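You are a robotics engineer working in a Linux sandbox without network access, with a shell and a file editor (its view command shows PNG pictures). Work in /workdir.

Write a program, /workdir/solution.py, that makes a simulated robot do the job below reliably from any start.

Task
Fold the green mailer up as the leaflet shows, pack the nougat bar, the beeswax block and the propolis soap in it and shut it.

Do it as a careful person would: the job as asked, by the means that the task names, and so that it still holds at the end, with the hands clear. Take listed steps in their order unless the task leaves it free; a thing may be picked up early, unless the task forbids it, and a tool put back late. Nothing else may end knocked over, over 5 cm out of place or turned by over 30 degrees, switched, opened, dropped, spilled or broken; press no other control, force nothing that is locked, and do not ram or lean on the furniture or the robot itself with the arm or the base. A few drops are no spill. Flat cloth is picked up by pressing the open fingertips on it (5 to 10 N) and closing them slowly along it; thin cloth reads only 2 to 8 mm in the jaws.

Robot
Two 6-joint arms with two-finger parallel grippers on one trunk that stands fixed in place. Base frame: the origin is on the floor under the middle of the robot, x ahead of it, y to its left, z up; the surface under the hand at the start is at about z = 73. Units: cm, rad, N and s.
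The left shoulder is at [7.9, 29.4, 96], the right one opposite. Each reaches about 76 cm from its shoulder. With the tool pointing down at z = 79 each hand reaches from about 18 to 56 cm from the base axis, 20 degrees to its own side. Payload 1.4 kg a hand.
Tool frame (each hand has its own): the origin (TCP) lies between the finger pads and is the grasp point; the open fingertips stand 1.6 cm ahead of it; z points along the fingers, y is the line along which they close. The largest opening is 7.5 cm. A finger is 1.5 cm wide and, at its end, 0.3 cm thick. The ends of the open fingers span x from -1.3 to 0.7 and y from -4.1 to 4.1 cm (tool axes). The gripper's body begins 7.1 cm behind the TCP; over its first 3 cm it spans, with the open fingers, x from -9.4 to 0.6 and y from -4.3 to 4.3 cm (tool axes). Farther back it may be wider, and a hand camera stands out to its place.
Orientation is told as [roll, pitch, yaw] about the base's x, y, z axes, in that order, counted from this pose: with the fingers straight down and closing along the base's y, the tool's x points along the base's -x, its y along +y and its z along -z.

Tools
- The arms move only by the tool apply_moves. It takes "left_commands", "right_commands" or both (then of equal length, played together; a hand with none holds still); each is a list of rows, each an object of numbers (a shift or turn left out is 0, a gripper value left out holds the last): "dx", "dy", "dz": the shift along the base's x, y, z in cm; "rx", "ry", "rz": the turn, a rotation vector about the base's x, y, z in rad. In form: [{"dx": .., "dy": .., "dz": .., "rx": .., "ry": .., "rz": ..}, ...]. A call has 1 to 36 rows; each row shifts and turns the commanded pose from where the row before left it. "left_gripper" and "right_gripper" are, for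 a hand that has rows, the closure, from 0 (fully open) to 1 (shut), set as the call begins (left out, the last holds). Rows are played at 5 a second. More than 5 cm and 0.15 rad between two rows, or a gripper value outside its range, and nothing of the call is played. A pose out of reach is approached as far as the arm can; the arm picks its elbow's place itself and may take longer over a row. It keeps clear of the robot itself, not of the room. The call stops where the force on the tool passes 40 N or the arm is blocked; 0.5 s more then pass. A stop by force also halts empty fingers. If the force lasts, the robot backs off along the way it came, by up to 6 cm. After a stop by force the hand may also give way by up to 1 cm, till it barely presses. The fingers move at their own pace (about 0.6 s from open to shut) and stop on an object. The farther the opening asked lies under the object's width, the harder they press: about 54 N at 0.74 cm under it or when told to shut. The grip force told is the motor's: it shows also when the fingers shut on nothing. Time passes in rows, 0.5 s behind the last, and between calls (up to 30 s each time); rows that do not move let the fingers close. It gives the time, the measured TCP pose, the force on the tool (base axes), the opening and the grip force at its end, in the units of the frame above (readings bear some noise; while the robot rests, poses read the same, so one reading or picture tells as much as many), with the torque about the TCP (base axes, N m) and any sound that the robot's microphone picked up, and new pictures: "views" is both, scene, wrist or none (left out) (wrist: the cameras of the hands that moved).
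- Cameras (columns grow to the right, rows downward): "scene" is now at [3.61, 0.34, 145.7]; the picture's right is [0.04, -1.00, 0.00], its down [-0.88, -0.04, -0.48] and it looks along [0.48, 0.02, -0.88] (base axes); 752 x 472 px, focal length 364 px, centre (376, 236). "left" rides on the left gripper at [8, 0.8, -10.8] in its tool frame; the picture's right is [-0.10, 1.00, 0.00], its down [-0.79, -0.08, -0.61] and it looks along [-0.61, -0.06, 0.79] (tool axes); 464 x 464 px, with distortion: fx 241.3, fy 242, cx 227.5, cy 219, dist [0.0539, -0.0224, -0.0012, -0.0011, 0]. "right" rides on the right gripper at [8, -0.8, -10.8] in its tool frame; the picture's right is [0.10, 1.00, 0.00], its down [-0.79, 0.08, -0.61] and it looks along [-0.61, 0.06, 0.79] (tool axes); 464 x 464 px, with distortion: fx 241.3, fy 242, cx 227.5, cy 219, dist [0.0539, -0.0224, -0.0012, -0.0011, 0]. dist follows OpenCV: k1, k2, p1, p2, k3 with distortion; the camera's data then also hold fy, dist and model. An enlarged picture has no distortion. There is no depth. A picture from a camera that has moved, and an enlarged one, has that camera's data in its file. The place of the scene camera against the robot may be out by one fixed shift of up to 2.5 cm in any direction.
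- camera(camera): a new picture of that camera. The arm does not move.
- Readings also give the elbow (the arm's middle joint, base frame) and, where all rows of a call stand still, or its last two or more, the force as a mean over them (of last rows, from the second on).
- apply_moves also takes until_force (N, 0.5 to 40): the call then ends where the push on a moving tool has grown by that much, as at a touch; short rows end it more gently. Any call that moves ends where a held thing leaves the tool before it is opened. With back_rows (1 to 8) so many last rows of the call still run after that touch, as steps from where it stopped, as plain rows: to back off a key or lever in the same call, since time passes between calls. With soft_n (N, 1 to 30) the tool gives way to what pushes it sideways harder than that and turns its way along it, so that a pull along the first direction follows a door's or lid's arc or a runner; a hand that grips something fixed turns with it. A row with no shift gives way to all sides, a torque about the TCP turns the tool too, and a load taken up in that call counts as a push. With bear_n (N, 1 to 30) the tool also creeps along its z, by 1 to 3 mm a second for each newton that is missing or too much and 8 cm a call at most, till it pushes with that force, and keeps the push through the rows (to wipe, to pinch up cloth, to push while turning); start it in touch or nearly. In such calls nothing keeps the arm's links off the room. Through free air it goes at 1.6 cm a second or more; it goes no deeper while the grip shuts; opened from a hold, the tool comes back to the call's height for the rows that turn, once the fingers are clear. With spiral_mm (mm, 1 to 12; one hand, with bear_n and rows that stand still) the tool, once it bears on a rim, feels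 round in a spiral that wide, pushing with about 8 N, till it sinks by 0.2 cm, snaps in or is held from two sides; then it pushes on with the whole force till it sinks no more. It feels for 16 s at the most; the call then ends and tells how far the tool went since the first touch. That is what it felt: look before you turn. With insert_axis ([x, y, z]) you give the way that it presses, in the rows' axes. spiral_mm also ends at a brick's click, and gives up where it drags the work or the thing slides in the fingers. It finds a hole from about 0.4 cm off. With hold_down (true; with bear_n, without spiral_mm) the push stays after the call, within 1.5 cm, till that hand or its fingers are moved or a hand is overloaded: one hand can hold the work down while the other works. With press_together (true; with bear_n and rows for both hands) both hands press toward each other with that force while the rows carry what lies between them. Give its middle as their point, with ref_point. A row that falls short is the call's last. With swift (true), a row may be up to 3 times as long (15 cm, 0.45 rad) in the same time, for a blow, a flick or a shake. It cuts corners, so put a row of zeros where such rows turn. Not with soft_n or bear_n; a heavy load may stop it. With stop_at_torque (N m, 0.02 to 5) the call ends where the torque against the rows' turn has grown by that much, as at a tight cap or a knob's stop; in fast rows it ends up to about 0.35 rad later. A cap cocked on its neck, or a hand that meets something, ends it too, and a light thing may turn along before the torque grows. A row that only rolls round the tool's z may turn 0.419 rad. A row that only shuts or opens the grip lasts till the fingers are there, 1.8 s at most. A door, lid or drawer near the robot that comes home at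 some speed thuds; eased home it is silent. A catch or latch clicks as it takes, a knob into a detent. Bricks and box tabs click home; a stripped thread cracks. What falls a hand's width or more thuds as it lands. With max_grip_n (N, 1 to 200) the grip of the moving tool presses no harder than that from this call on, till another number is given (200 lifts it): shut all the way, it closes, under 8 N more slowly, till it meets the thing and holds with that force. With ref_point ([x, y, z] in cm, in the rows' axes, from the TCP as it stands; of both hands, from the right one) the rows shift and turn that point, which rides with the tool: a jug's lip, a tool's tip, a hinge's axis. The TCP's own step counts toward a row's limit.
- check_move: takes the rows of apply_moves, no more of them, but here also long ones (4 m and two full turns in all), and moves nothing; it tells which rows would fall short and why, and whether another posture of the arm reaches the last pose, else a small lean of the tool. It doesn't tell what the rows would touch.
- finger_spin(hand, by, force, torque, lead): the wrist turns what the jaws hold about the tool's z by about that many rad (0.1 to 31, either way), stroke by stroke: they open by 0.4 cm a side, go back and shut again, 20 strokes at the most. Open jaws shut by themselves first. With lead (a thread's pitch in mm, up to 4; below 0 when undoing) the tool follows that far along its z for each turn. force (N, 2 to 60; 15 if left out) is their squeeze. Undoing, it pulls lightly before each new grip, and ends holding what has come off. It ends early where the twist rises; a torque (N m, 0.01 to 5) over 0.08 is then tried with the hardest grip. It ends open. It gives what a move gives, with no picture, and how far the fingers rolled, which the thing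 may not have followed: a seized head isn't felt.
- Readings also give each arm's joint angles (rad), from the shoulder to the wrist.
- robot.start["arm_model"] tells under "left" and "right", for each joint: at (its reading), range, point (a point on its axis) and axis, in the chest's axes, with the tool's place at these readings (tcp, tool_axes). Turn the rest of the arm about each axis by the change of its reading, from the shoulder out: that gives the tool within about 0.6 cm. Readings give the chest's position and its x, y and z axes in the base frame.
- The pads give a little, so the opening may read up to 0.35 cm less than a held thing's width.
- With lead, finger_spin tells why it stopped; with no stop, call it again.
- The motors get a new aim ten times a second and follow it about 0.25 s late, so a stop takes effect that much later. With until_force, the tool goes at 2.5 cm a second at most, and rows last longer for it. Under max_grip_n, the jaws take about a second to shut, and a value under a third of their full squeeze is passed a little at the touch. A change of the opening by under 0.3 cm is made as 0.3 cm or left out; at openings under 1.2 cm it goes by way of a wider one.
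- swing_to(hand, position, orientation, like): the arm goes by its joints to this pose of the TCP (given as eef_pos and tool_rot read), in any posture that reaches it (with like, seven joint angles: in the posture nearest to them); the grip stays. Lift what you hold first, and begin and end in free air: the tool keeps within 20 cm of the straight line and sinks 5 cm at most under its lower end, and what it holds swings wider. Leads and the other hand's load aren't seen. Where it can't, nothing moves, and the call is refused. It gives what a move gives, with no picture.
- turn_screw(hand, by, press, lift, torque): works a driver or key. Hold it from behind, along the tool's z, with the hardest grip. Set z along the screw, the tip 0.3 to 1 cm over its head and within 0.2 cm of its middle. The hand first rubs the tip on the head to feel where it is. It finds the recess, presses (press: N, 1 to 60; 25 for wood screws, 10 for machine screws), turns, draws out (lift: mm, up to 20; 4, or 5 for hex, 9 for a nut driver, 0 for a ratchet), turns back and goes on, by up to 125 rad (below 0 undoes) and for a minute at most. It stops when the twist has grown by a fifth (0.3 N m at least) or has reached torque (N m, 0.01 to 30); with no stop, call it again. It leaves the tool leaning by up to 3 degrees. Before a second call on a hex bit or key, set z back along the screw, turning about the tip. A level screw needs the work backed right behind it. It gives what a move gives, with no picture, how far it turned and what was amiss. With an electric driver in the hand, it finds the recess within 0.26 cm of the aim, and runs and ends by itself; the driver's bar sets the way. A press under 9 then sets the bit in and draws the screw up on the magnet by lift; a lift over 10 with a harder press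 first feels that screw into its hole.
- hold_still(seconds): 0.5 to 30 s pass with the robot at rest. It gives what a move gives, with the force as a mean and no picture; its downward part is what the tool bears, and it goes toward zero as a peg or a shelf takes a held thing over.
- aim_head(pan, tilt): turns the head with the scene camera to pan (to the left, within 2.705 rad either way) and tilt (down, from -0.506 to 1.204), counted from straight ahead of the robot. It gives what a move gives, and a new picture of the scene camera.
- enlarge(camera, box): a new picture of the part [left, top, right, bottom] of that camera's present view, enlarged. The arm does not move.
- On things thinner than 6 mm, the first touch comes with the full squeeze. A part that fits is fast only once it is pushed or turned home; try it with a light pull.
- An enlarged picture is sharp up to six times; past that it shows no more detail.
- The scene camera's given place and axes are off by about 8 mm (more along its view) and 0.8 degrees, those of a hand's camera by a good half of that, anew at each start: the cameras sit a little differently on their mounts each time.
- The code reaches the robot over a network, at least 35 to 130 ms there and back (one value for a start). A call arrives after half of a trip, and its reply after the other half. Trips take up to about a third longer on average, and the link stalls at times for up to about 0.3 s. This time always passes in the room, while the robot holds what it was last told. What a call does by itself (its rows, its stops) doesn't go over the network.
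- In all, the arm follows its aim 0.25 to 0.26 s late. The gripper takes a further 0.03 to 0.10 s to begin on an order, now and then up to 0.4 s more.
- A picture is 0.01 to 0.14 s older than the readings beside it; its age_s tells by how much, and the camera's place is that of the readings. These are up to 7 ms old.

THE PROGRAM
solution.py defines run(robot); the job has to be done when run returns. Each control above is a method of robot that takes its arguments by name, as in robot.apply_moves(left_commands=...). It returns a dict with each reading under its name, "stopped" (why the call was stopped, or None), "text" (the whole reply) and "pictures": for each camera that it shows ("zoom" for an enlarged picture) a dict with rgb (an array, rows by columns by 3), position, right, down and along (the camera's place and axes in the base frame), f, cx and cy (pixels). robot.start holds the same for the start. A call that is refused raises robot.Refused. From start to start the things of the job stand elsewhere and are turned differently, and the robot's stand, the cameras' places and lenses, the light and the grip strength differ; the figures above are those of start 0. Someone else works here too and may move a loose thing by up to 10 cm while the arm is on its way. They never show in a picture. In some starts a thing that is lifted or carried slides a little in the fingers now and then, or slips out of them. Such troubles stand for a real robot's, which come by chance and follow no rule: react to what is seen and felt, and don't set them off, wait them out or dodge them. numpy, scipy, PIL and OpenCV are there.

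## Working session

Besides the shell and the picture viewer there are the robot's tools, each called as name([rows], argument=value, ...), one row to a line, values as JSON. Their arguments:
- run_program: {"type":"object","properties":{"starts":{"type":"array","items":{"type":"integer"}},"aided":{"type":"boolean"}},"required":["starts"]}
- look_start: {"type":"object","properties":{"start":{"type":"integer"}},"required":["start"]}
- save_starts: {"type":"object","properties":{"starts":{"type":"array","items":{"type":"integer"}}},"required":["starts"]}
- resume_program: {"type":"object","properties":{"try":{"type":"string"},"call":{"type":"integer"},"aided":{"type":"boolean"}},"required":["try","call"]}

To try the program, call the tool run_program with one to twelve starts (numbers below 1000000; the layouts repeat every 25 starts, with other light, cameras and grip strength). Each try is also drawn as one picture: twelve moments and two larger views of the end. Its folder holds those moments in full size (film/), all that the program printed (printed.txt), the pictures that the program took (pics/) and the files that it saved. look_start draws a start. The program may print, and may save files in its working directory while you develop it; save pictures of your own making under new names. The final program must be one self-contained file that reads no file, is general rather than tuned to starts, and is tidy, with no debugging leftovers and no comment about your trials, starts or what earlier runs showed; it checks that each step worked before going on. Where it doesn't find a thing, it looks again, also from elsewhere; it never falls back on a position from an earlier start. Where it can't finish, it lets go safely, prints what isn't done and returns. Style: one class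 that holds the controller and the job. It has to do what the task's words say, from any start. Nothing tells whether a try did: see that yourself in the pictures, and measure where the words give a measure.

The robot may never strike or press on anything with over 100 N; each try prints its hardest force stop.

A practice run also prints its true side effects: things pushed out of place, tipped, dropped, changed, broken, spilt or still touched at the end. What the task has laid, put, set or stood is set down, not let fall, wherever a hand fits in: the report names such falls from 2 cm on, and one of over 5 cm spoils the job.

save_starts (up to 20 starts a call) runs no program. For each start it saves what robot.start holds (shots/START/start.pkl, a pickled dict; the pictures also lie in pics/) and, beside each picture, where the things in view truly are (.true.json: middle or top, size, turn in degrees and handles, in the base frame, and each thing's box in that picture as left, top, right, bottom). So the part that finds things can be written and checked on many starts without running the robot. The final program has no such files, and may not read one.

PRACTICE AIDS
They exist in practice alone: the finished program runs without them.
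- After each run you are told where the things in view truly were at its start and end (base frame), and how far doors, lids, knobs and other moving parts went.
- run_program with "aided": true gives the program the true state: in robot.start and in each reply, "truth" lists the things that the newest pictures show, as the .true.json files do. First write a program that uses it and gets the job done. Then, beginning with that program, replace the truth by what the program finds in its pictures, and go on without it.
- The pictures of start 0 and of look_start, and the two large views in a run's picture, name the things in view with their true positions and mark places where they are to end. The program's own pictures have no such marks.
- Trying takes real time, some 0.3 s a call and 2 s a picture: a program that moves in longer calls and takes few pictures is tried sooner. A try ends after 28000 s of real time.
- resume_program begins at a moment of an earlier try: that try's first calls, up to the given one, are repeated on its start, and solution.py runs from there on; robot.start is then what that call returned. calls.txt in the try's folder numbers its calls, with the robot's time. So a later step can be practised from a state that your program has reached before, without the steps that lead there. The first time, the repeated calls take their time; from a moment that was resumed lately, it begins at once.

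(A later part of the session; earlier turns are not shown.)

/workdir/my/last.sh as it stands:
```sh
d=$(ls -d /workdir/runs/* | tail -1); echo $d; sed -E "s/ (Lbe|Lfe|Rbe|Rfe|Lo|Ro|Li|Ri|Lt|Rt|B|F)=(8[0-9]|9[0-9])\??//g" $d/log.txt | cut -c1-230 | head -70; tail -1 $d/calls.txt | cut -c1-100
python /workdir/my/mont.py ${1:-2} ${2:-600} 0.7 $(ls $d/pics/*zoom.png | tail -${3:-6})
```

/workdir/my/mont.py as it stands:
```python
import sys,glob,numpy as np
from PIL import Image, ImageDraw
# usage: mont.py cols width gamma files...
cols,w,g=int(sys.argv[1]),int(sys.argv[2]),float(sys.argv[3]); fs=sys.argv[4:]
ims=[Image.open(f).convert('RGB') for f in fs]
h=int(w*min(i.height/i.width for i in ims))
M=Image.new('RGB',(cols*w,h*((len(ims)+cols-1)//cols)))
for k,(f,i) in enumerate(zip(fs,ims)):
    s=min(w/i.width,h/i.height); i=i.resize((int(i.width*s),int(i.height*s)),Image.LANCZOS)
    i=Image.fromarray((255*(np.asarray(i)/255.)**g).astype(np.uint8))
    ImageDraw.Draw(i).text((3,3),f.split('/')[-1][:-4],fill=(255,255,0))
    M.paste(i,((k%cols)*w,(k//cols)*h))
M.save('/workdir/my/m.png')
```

resume_program(try="068_start15", call=273, aided=true)

```text
start 15: the program ran to its end; ended at 424 s after 38 calls; force stops 0; side effects: none; picture: runs/076_start15/film.png
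truly, at the start (base frame, cm): green mailer middle [45.6, -4.2, 73.1], turned -12.0 degrees; nougat bar middle [41.9, 25.3, 73.8], turned 0.0 degrees; green mailer inside top [45.6, -3.8, 73.3], turned -12.0 degrees; beeswax block middle [56.5, 21.8, 73.8], turned 171.0 degrees; propolis soap middle [33.4, -20.3, 73.9], turned -162.0 degrees; green mailer left front ear middle [34.4, -8.9, 73.1], turned to -0.0 degrees (shut 90.0, open 0.0); green mailer front wall middle [44.1, -11.0, 73.1], turned to 0.0 degrees (shut 90.0, open 0.0); green mailer left outer wall middle [35.0, -2.0, 73.1], turned to -0.0 degrees (shut 90.0, open 0.0); green mailer left wall top middle [32.3, -1.5, 73.1], turned to -0.0 degrees (shut 90.0, open 0.0); green mailer left inner wall middle [29.7, -0.9, 73.1], turned to 0.0 degrees (shut 90.0, open 0.0); green mailer right front ear middle [53.9, -12.9, 73.1], turned to -0.0 degrees (shut 90.0, open 0.0); green mailer left lid wing middle [39.7, 11.4, 73.1], turned to 0.0 degrees (shut 90.0, open 0.0); green mailer left back ear middle [37.2, 4.6, 73.1], turned to 0.0 degrees (shut 90.0, open 0.0); green mailer back wall middle [47.0, 2.8, 73.1], turned to -0.0 degrees (shut 90.0, open 0.0); green mailer right outer wall middle [56.1, -6.3, 73.1], turned to -0.0 degrees (shut 90.0, open 0.0); green mailer right wall top middle [58.8, -6.9, 73.1], turned to -0.0 degrees (shut 90.0, open 0.0)
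truly, at the end (base frame, cm): green mailer middle [35.6, -0.7, 73.1], turned -87.0 degrees; nougat bar middle [38.8, -1.3, 74.1], turned -87.0 degrees; green mailer inside top [36.0, -0.7, 73.3], turned -87.0 degrees; beeswax block middle [34.2, 1.6, 74.1], turned 93.0 degrees; propolis soap middle [34.7, -4.1, 74.2], turned -85.0 degrees; green mailer right lid wing middle [37.3, -8.3, 81.5], turned to 73.9 degrees (shut 90.0, open 0.0); green mailer left lid wing middle [36.6, 7.1, 81.5], turned to 69.6 degrees (shut 90.0, open 0.0); green mailer left wall top middle [35.2, 7.3, 78.0], turned to 87.7 degrees (shut 90.0, open 0.0); green mailer right wall top middle [36.0, -8.7, 78.0], turned to 80.7 degrees (shut 90.0, open 0.0); green mailer left outer wall middle [35.2, 7.6, 75.6], turned to 89.4 degrees (shut 90.0, open 0.0); green mailer left inner wall middle [35.2, 6.9, 75.7], turned to 91.5 degrees (shut 90.0, open 0.0); green mailer right outer wall middle [36.0, -9.1, 75.6], turned to 89.5 degrees (shut 90.0, open 0.0); green mailer right inner wall middle [36.0, -8.4, 75.7], turned to 98.4 degrees (shut 90.0, open 0.0); green mailer left front ear middle [32.5, 7.1, 75.4], turned to 89.3 degrees (shut 90.0, open 0.0); green mailer tuck flap middle [34.7, -0.8, 86.4], turned to 61.3 degrees (shut 90.0, open 0.0); green mailer lid middle [38.5, -0.6, 82.1], turned to 22.2 degrees (shut 90.0, open 0.0)
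truly, parts that move: green mailer left front ear turns from 90 (shut) to 0 (open) degrees: -0 at the start, -0 to 89.3 on the way, 89.3 at the end; green mailer front wall turns from 90 (shut) to 0 (open) degrees: 0 at the start, 0 to 89.5 on the way, 89.5 at the end; green mailer left outer wall turns from 90 (shut) to 0 (open) degrees: -0 at the start, -0 to 89.4 on the way, 89.4 at the end; green mailer left wall top turns from 90 (shut) to 0 (open) degrees: -0 at the start, -0 to 87.7 on the way, 87.7 at the end; green mailer left inner wall turns from 90 (shut) to 0 (open) degrees: 0 at the start, 0 to 91.5 on the way, 91.5 at the end; green mailer right front ear turns from 90 (shut) to 0 (open) degrees: -0 at the start, -0 to -0 on the way, -0 at the end; green mailer left lid wing turns from 90 (shut) to 0 (open) degrees: 0 at the start, 0 to 105.6 on the way, 69.6 at the end; green mailer left back ear turns from 90 (shut) to 0 (open) degrees: 0 at the start, 0 to 0 on the way, 0 at the end
```

```bash
cd /workdir; bash my/last.sh 2 500 2
```

```text
/workdir/runs/076_start15
squeeze [5.35,4.91,14.16] e [0.5,0.1,-0.2] F [4,3,0] oth [5.3,4.9,14.0] [3,-3,0] | M[0.0,0.0,0.1] 0 t0 Lw=92 L=-12 Rw=90 T=50
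6 [5.25,1.77,13.14] e [0.4,0.3,-0.3] F [4,4,-1] oth [5.2,1.7,13.2] [3,5,-1] | M[-0.0,-0.1,0.1] 0 t0 Lw=100 L=8 Rw=93 T=50
30 [5.01,-0.93,11.13] e [0.2,0.2,-0.1] F [2,3,1] oth [5.1,-1.1,11.1] [1,3,-1] | M[-0.0,-0.1,0.1] 0 t0 Lw=106 L=28 Rw=104 T=60
58 [5.42,-3.35,7.89] e [0.0,0.0,0.2] F [-1,1,0] oth [5.3,-3.3,8.0] [2,1,2] | M[-0.0,-0.1,0.1] 0 t0 Lw=97 L=50 Rw=89 T=65
free [5.28,-3.28,8.01] e [-0.1,0.1,0.3] F [-1,0,3] oth [12.0,-2.0,14.0] [1,-4,-1] | M[-0.0,-0.1,0.1] 0 t0 Lw=96 L=50 Rw=87 T=65
on [1.68,-5.25,9.62] e [0.2,0.1,0.1] F [0,0,2] oth [5.3,-3.2,8.0] [1,0,3] | M[0.1,0.1,0.1] 0 t0 Lw=95 L=50 Rw=87 T=65
back [1.67,-5.27,9.54] e [0.2,0.1,0.0] F [0,1,2] oth [-0.4,5.2,3.9] [-1,4,-2] | M[0.1,-0.0,0.1] 0 t0 Lw=87 L=49 Rw=87 T=66
(50,85) [1.79,-4.53,8.51] e [0.3,0.3,0.1] F [1,-2,4] oth [-0.5,5.1,3.9] [-1,0,1] | M[0.1,-0.0,0.1] 0 t0 Lw=87 L=50 Rw=87 T=86
(51,100) [1.84,-3.7,7.78] e [0.3,0.5,0.2] F [4,-6,3] oth [-0.6,5.0,3.9] [1,3,0] | M[0.1,-0.0,0.1] 0 t0 Lw=87 L=51 Rw=87 T=105
(53,116) [1.84,-2.53,7.2] e [0.3,0.9,0.3] F [1,-6,3] oth [-0.6,4.8,3.9] [-1,6,-2] | M[-0.0,-0.2,0.1] 1 t0 Lw=87 L=47 Rw=87 T=128
(60,116) [1.51,-1.51,6.59] e [0.0,1.9,0.7] F [0,1,2] oth [-0.5,4.0,4.0] [0,1,-2] | M[-0.1,-1.1,0.1] 1 t0 Lw=70 L=22 Rw=74 T=73
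(68,114) [1.39,-1.13,5.99] e [-0.1,2.4,1.1] F [0,-1,1] oth [-0.5,3.5,4.1] [0,0,0] | M[-0.0,-1.6,0.1] 1 t0 Lw=70 L=22 Rw=74 T=65
ease [1.47,-3.33,5.59] e [-0.0,0.8,0.3] F [-2,2,0] oth [-0.4,4.5,4.0] [0,0,0] | M[-0.0,-1.6,0.1] 1 t0 Lw=70 L=22 Rw=74 T=65
off [1.45,-5.15,5.8] e [-0.1,0.4,0.0] F [-1,2,-2] oth [-0.4,6.2,4.0] [1,-3,1] | M[-0.1,-2.9,0.1] -1 t0 Lw=70 L=23 Rw=74 T=65
rel [2.04,-6.46,9.92] e [0.0,0.0,-0.1] F [0,0,-1] oth [14.2,7.1,7.8] [0,2,-2] | M[-0.1,-3.0,0.1] -1 t0 Lw=70 L=23 Rw=74 T=65
311 424.0 s enlarge
```

View /workdir/my/m.png

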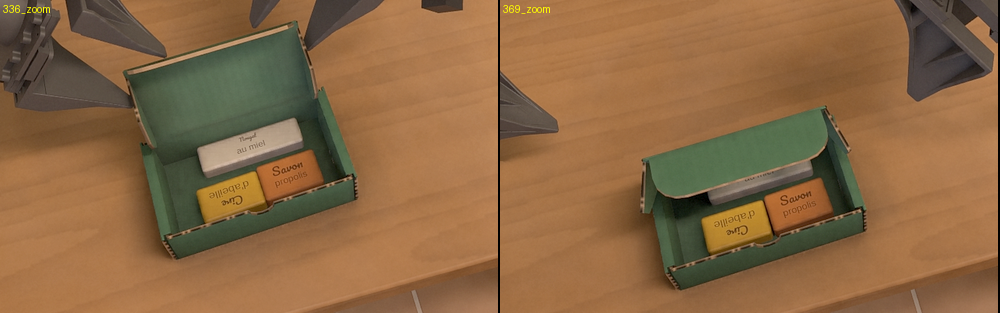

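```bash
cd /workdir; ls; ls my; wc -l my/*.py; cat my/lib2.py
```

```text
__pycache__
my
pics
runs
shots
solution.py
start0
am.py
b.sh
blank.png
e.py
e1.py
e10.py
e2.py
e3.py
e4.py
e5.py
e6.py
e7.py
e8.py
e9.py
geo.py
hview.py
ik.py
k.py
kfit.py
last.sh
leaf.png
lib0.py
lib1.py
lib2.py
m.png
m2.png
mock.py
mont.py
mont0.png
mont1.png
mont2.png
rect.png
rect.py
steps.py
t_left.png
t_right.png
top.py
v1.py
v2.py
v3.py
v4.py
    2 my/am.py
    4 my/e.py
   23 my/e1.py
   12 my/e10.py
   21 my/e2.py
   34 my/e3.py
   16 my/e4.py
   19 my/e5.py
   30 my/e6.py
   37 my/e7.py
   26 my/e8.py
   29 my/e9.py
   15 my/geo.py
   16 my/hview.py
   37 my/ik.py
   19 my/k.py
   14 my/kfit.py
   80 my/lib0.py
  115 my/lib1.py
  123 my/lib2.py
   33 my/mock.py
   13 my/mont.py
   18 my/rect.py
  178 my/steps.py
   16 my/top.py
   11 my/v1.py
   43 my/v2.py
   30 my/v3.py
   21 my/v4.py
 1035 total
import numpy as np
from scipy.spatial.transform import Rotation as Rot
D=np.pi/180; H=('left','right'); SG={'left':-1,'right':1}; HAND={-1:'left',1:'right'}; J6=[0,1,3,4,5,6]; TIP=1.8; KJ=np.array([25000,35000,35000,1600,1280,1280.])
def sn(a): return np.sin(a*D)
def cs(a): return np.cos(a*D)
def rpy(r,p,y): return Rot.from_euler('xyz',[r,p,y]).as_matrix()@np.diag([-1.,1,-1])
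def rv(R): return Rot.from_matrix(R).as_rotvec()
def ex(v): return Rot.from_rotvec(v).as_matrix()
def Rz(a): return ex([0,0,a])
def r_(a,n=2): return np.round(a,n).tolist()
def P_(*a):
    with open('log.txt','a') as f: print(' '.join(map(str,a)).replace(', ',','),file=f)
def ori(du,dv,cam):
    z=-np.array([np.tan(du*D),np.tan(dv*D),1]); z/=np.linalg.norm(z)
    x=np.array([cs(cam),sn(cam),0]); x-=z*(x@z); x/=np.linalg.norm(x)
    return np.array([x,np.cross(z,x),z]).T
def arc(a0,a1,step=12): return np.linspace(a0,a1,max(2,int(abs(a1-a0)/step)+1))
def fk(h,q):
    m=AM[h]; R=np.eye(3); t=np.zeros(3); pts=[];ax=[]
    for k,j in enumerate(J6):
        p=R@m['point'][j]+t; a=R@m['axis'][j]; a/=np.linalg.norm(a); pts.append(p); ax.append(a)
        Q=ex(a*(q[k]-m['at'][j])); R=Q@R; t=Q@(t-p)+p
    P=R@m['tcp']+t; ax=np.array(ax)
    return P+[0,0,96],R@Rot.from_matrix(np.array(m['tool_axes']).T).as_matrix(),np.c_[np.cross(ax,P-pts),ax].T
def ik(h,P,R,q):
    q=np.array(q,float); W=np.array([1,1,1,15,15,15.])
    for _ in range(25):
        p,r,Jm=fk(h,q); e=np.r_[P-p,rv(R@r.T)]*W; A=Jm*W[:,None]
        if np.abs(e).max()<.01: break
        q+=np.clip(np.linalg.solve(A.T@A+np.eye(6),A.T@e),-.3,.3)
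    return q
AB={'front wall':'F','back wall':'B','lid':'L','tuck flap':'T','front ear':'fe','back ear':'be','outer wall':'o','wall top':'t','inner wall':'i','lid wing':'w'}
class B:
    def __init__(s,robot,frame=None):
        s.rb=robot; s.r=robot.start; s.tr={}; s.fresh=set(); s.note(s.r); s.dq={h:np.radians(DQ[h][:6]) for h in H}; s.sh={h:np.array(DQ[h][6:]) for h in H}; s.turn=0; s.cmd={}; s.raw={}; s.held={}; s.nshort=0
        for h in H: s.sync(h)
        s.cam('scene')
        if frame: s.yaw=frame[2]*D; s.M=Rz(s.yaw); s.o=np.r_[frame[:2],73.0]
        else: s.frame()
    def sync(s,h): s.raw[h]=np.array(s.r[h+'_eef_pos'],float), rpy(*s.r[h+'_tool_rot']); s.cmd[h]=s.pose(h)
    def note(s,r):
        if r.get('truth'): s.fresh={t['name'].replace('green mailer ','') for t in r['truth']}
        for t in r.get('truth') or []: s.tr[t['name'].replace('green mailer ','')]=t
        if 'left_eef_pos' in r: s.r=r
        if 'scene' in r.get('pictures',{}): s.sc=r['pictures']['scene']
        return r
    def q(s,h): return np.array(s.r[h+'_joint angles'])[J6]
    def pose(s,h):
        P,R,_=fk(h,s.q(h)+s.dq[h]); return P+s.sh[h]+s.r[h+'_eef_pos']-fk(h,s.q(h))[0],R
    def frame(s,turn=None):
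        if turn is not None: s.turn=turn
        m=s.tr['green mailer']; s.yaw=(m['yaw']+s.turn)*D; s.M=Rz(s.yaw); s.o=np.r_[m['centre'][:2],73.0]
    def W(s,u,v,z): return s.o+s.M@np.array([u,v,z],float)
    def T(s,sg,u,v,z,du=0,dv=0,cam=-90,y=0,F=(0,0,0),x=0.15):
        R=s.M@ori(sg*du,dv,cam if sg>0 else 180-cam); t=R@[x,sg*y,TIP]
        F=s.M@(np.array(F,float)*[sg,1,1])
        return s.W(sg*u,v,z)-t,R,np.r_[F,np.cross(t,F)]
    def tip(s,h,y=0,x=0.15):
        P,R=s.pose(h); return s.M.T@(P+R@[x,SG[h]*y,TIP]-s.o)*[SG[h],1,1]
    def mv(s,sg,path,**kw): return s.go(**{HAND[sg]:[s.T(sg,*p) for p in path]},**kw)
    def grip(s,sg,w,n=3,**kw):
        h=HAND[sg]; return s.go(**{h:s.cmd[h],h+'_gripper':1-w/7.5},n=n,**kw)
    def up(s,sg,z,**kw):
        h=HAND[sg]; P,R=s.cmd[h][:2]; return s.go(**{h:(P+[0,0,z],R)},**kw)
    def go(s,v=3.0,w=0.13,n=None,tag='',**kw):
        paths={h:kw.pop(h) for h in H if h in kw}
        paths={h:(p if isinstance(p,list) else [p]) for h,p in paths.items()}
        K=max(len(p) for p in paths.values())
        rows={h:[] for h in paths}; cur=dict(s.raw); q={h:s.q(h) for h in paths}
        for k in range(K):
            d={}
            for h,p in paths.items():
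                P,R,*F=p[min(k,len(p)-1)]; q[h]=ik(h,P-s.sh[h],R,q[h]); P,R,_=fk(h,q[h]-s.dq[h]+(F[0]@fk(h,q[h])[2]/KJ if F else 0))
                d[h]=(P-cur[h][0],rv(R@cur[h][1].T)); cur[h]=(P,R)
            m=n or max(1,int(np.ceil(max(max(np.linalg.norm(a)/v,np.linalg.norm(b)/w) for a,b in d.values())-.02)))
            for h,(a,b) in d.items():
                rows[h]+=[dict(zip(('dx','dy','dz','rx','ry','rz'),map(float,np.r_[a,b]/m)))]*m
        N=len(next(iter(rows.values()))); views=kw.pop('views',None)
        for i in range(0,N,36):
            a=dict(kw)
            if views and i+36>=N: a['views']=views
            r=s.note(s.rb.apply_moves(**{h+'_commands':rows[h][i:i+36] for h in rows},**a))
            bad=r['stopped'] or 'short by' in r['text']
            if bad: break
        for h in paths:
            if bad: s.sync(h)
            else: s.raw[h]=cur[h]; s.cmd[h]=paths[h][-1]
        if r['stopped'] and 'held thing' in r['stopped']: P_('slipstop'); return s.go(v=v,w=w,n=2,**{h:paths[h][-1] for h in paths})
        if tag or bad or 'sound' in r['text'] or 'click' in r['text']: s.log(tag,paths,r)
        if 'short by' in r['text']:
            s.nshort+=1
            if s.nshort>2: raise RuntimeError('reach')
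        return r
    def log(s,tag,hs,r):
        o=f"[{r.get('t')}] {tag} "
        for h in hs:
            P,R=s.pose(h)
            o+=f"{h[0]}:{r_(s.tip(h))} e{r_(s.M.T@(P-s.cmd[h][0]),1)} F{np.round(s.M.T@s.r[h+'_contact_force']).astype(int).tolist()} w{s.r[h+'_width']:.1f} "
        if r['stopped']: o+=' STOP '+str(r['stopped'])
        for k in r:
            if k not in ('t','text','stopped','truth','pictures','arm_model') and not k.startswith(('left_','right_','chest','head')) and 'allow a turn' not in k and 'mean' not in k and 'stops so' not in k: o+=f' <{k[:12]}={r[k]}>'[:110]
        P_(o, s.ang())
    def A(s,n): return s.tr[n]['now'] if n in s.fresh and not getattr(s.rb,'mock',0) else np.nan
    def ang(s):
        def ab(n):
            w=n.split(' ',1); return w[0][0].upper()+AB[w[1]] if w[0] in H else AB[n]
        m=s.tr.get('green mailer')
        return ((f"| M{r_(s.M.T@(m['centre']-s.o),1)} {m['yaw']+s.turn-s.yaw/D:.0f} t{m['tilt']} " if m else ''))+' '.join(f"{ab(n)}={t['now']:.0f}"+('' if n in s.fresh else '?') for n,t in sorted(s.tr.items()) if 'now' in t and abs(t['now'])>3.5 and (n in s.fresh or n.endswith(('t wall','k wall','lid','flap'))))
    def zoom(s,u,v,z,half=8):
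        c=s.sc; d=s.W(u,v,z)-c['position']; z=d@c['along']; x=c['cx']+c['f']*(d@c['right'])/z; y=c['cy']+c['f']*(d@c['down'])/z; h=half*c['f']/z
        return s.note(s.rb.enlarge(camera='scene',box=[max(0,int(x-h*1.59)),max(0,int(y-h)),min(752,int(x+h*1.59)),min(472,int(y+h))]))
    def cam(s,c): return s.note(s.rb.camera(camera=c))
    def wz(b,sg,y=0,half=45):
        p=np.array([0,sg*y,1.6])-[8,-0.8*sg,-10.8]; x=227.5+241*(p@[0.1*sg,1,0])/(p@[-.61,.06*sg,.79]); yy=219+242*(p@[-.79,.08*sg,-.61])/(p@[-.61,.06*sg,.79])
        return b.note(b.rb.enlarge(camera=HAND[sg],box=[int(x-half),int(yy-half),int(x+half),int(yy+half)]))
    def hold(b,sg,u,v,du=15,dv=0,F=(0,0,-20),z=3,tag='hold',cam=-90):
        h=HAND[sg]; o=(du,dv,cam,0); b.mv(sg,[(u,v,z,*o),(u,v,1,*o)],**{h+'_gripper':1}); b.mv(sg,[(u,v,0.1,*o,(0,0,-3))],v=0.7)
        b.held[h]=(u,v,0.1,*o); b.mv(sg,[(u,v,0.1,*o,F)],v=1,tag=tag)
    def unhold(b,sg,z=3):
        p=b.held[HAND[sg]]; b.mv(sg,[p,(*p[:2],z,*p[3:])],v=1.2)
    def st(b,tag,sg,y=0):
        h=HAND[sg]; o=HAND[-sg]
        P_(tag,r_(b.tip(h,y)),'e',r_(b.M.T@(b.pose(h)[0]-b.cmd[h][0])*[sg,1,1],1),'F',np.round(b.M.T@b.r[h+'_contact_force']*[sg,1,1]).astype(int).tolist(),'oth',r_(b.tip(o),1),np.round(b.M.T@b.r[o+'_contact_force']*[-sg,1,1]).astype(int).tolist(),b.ang())
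```

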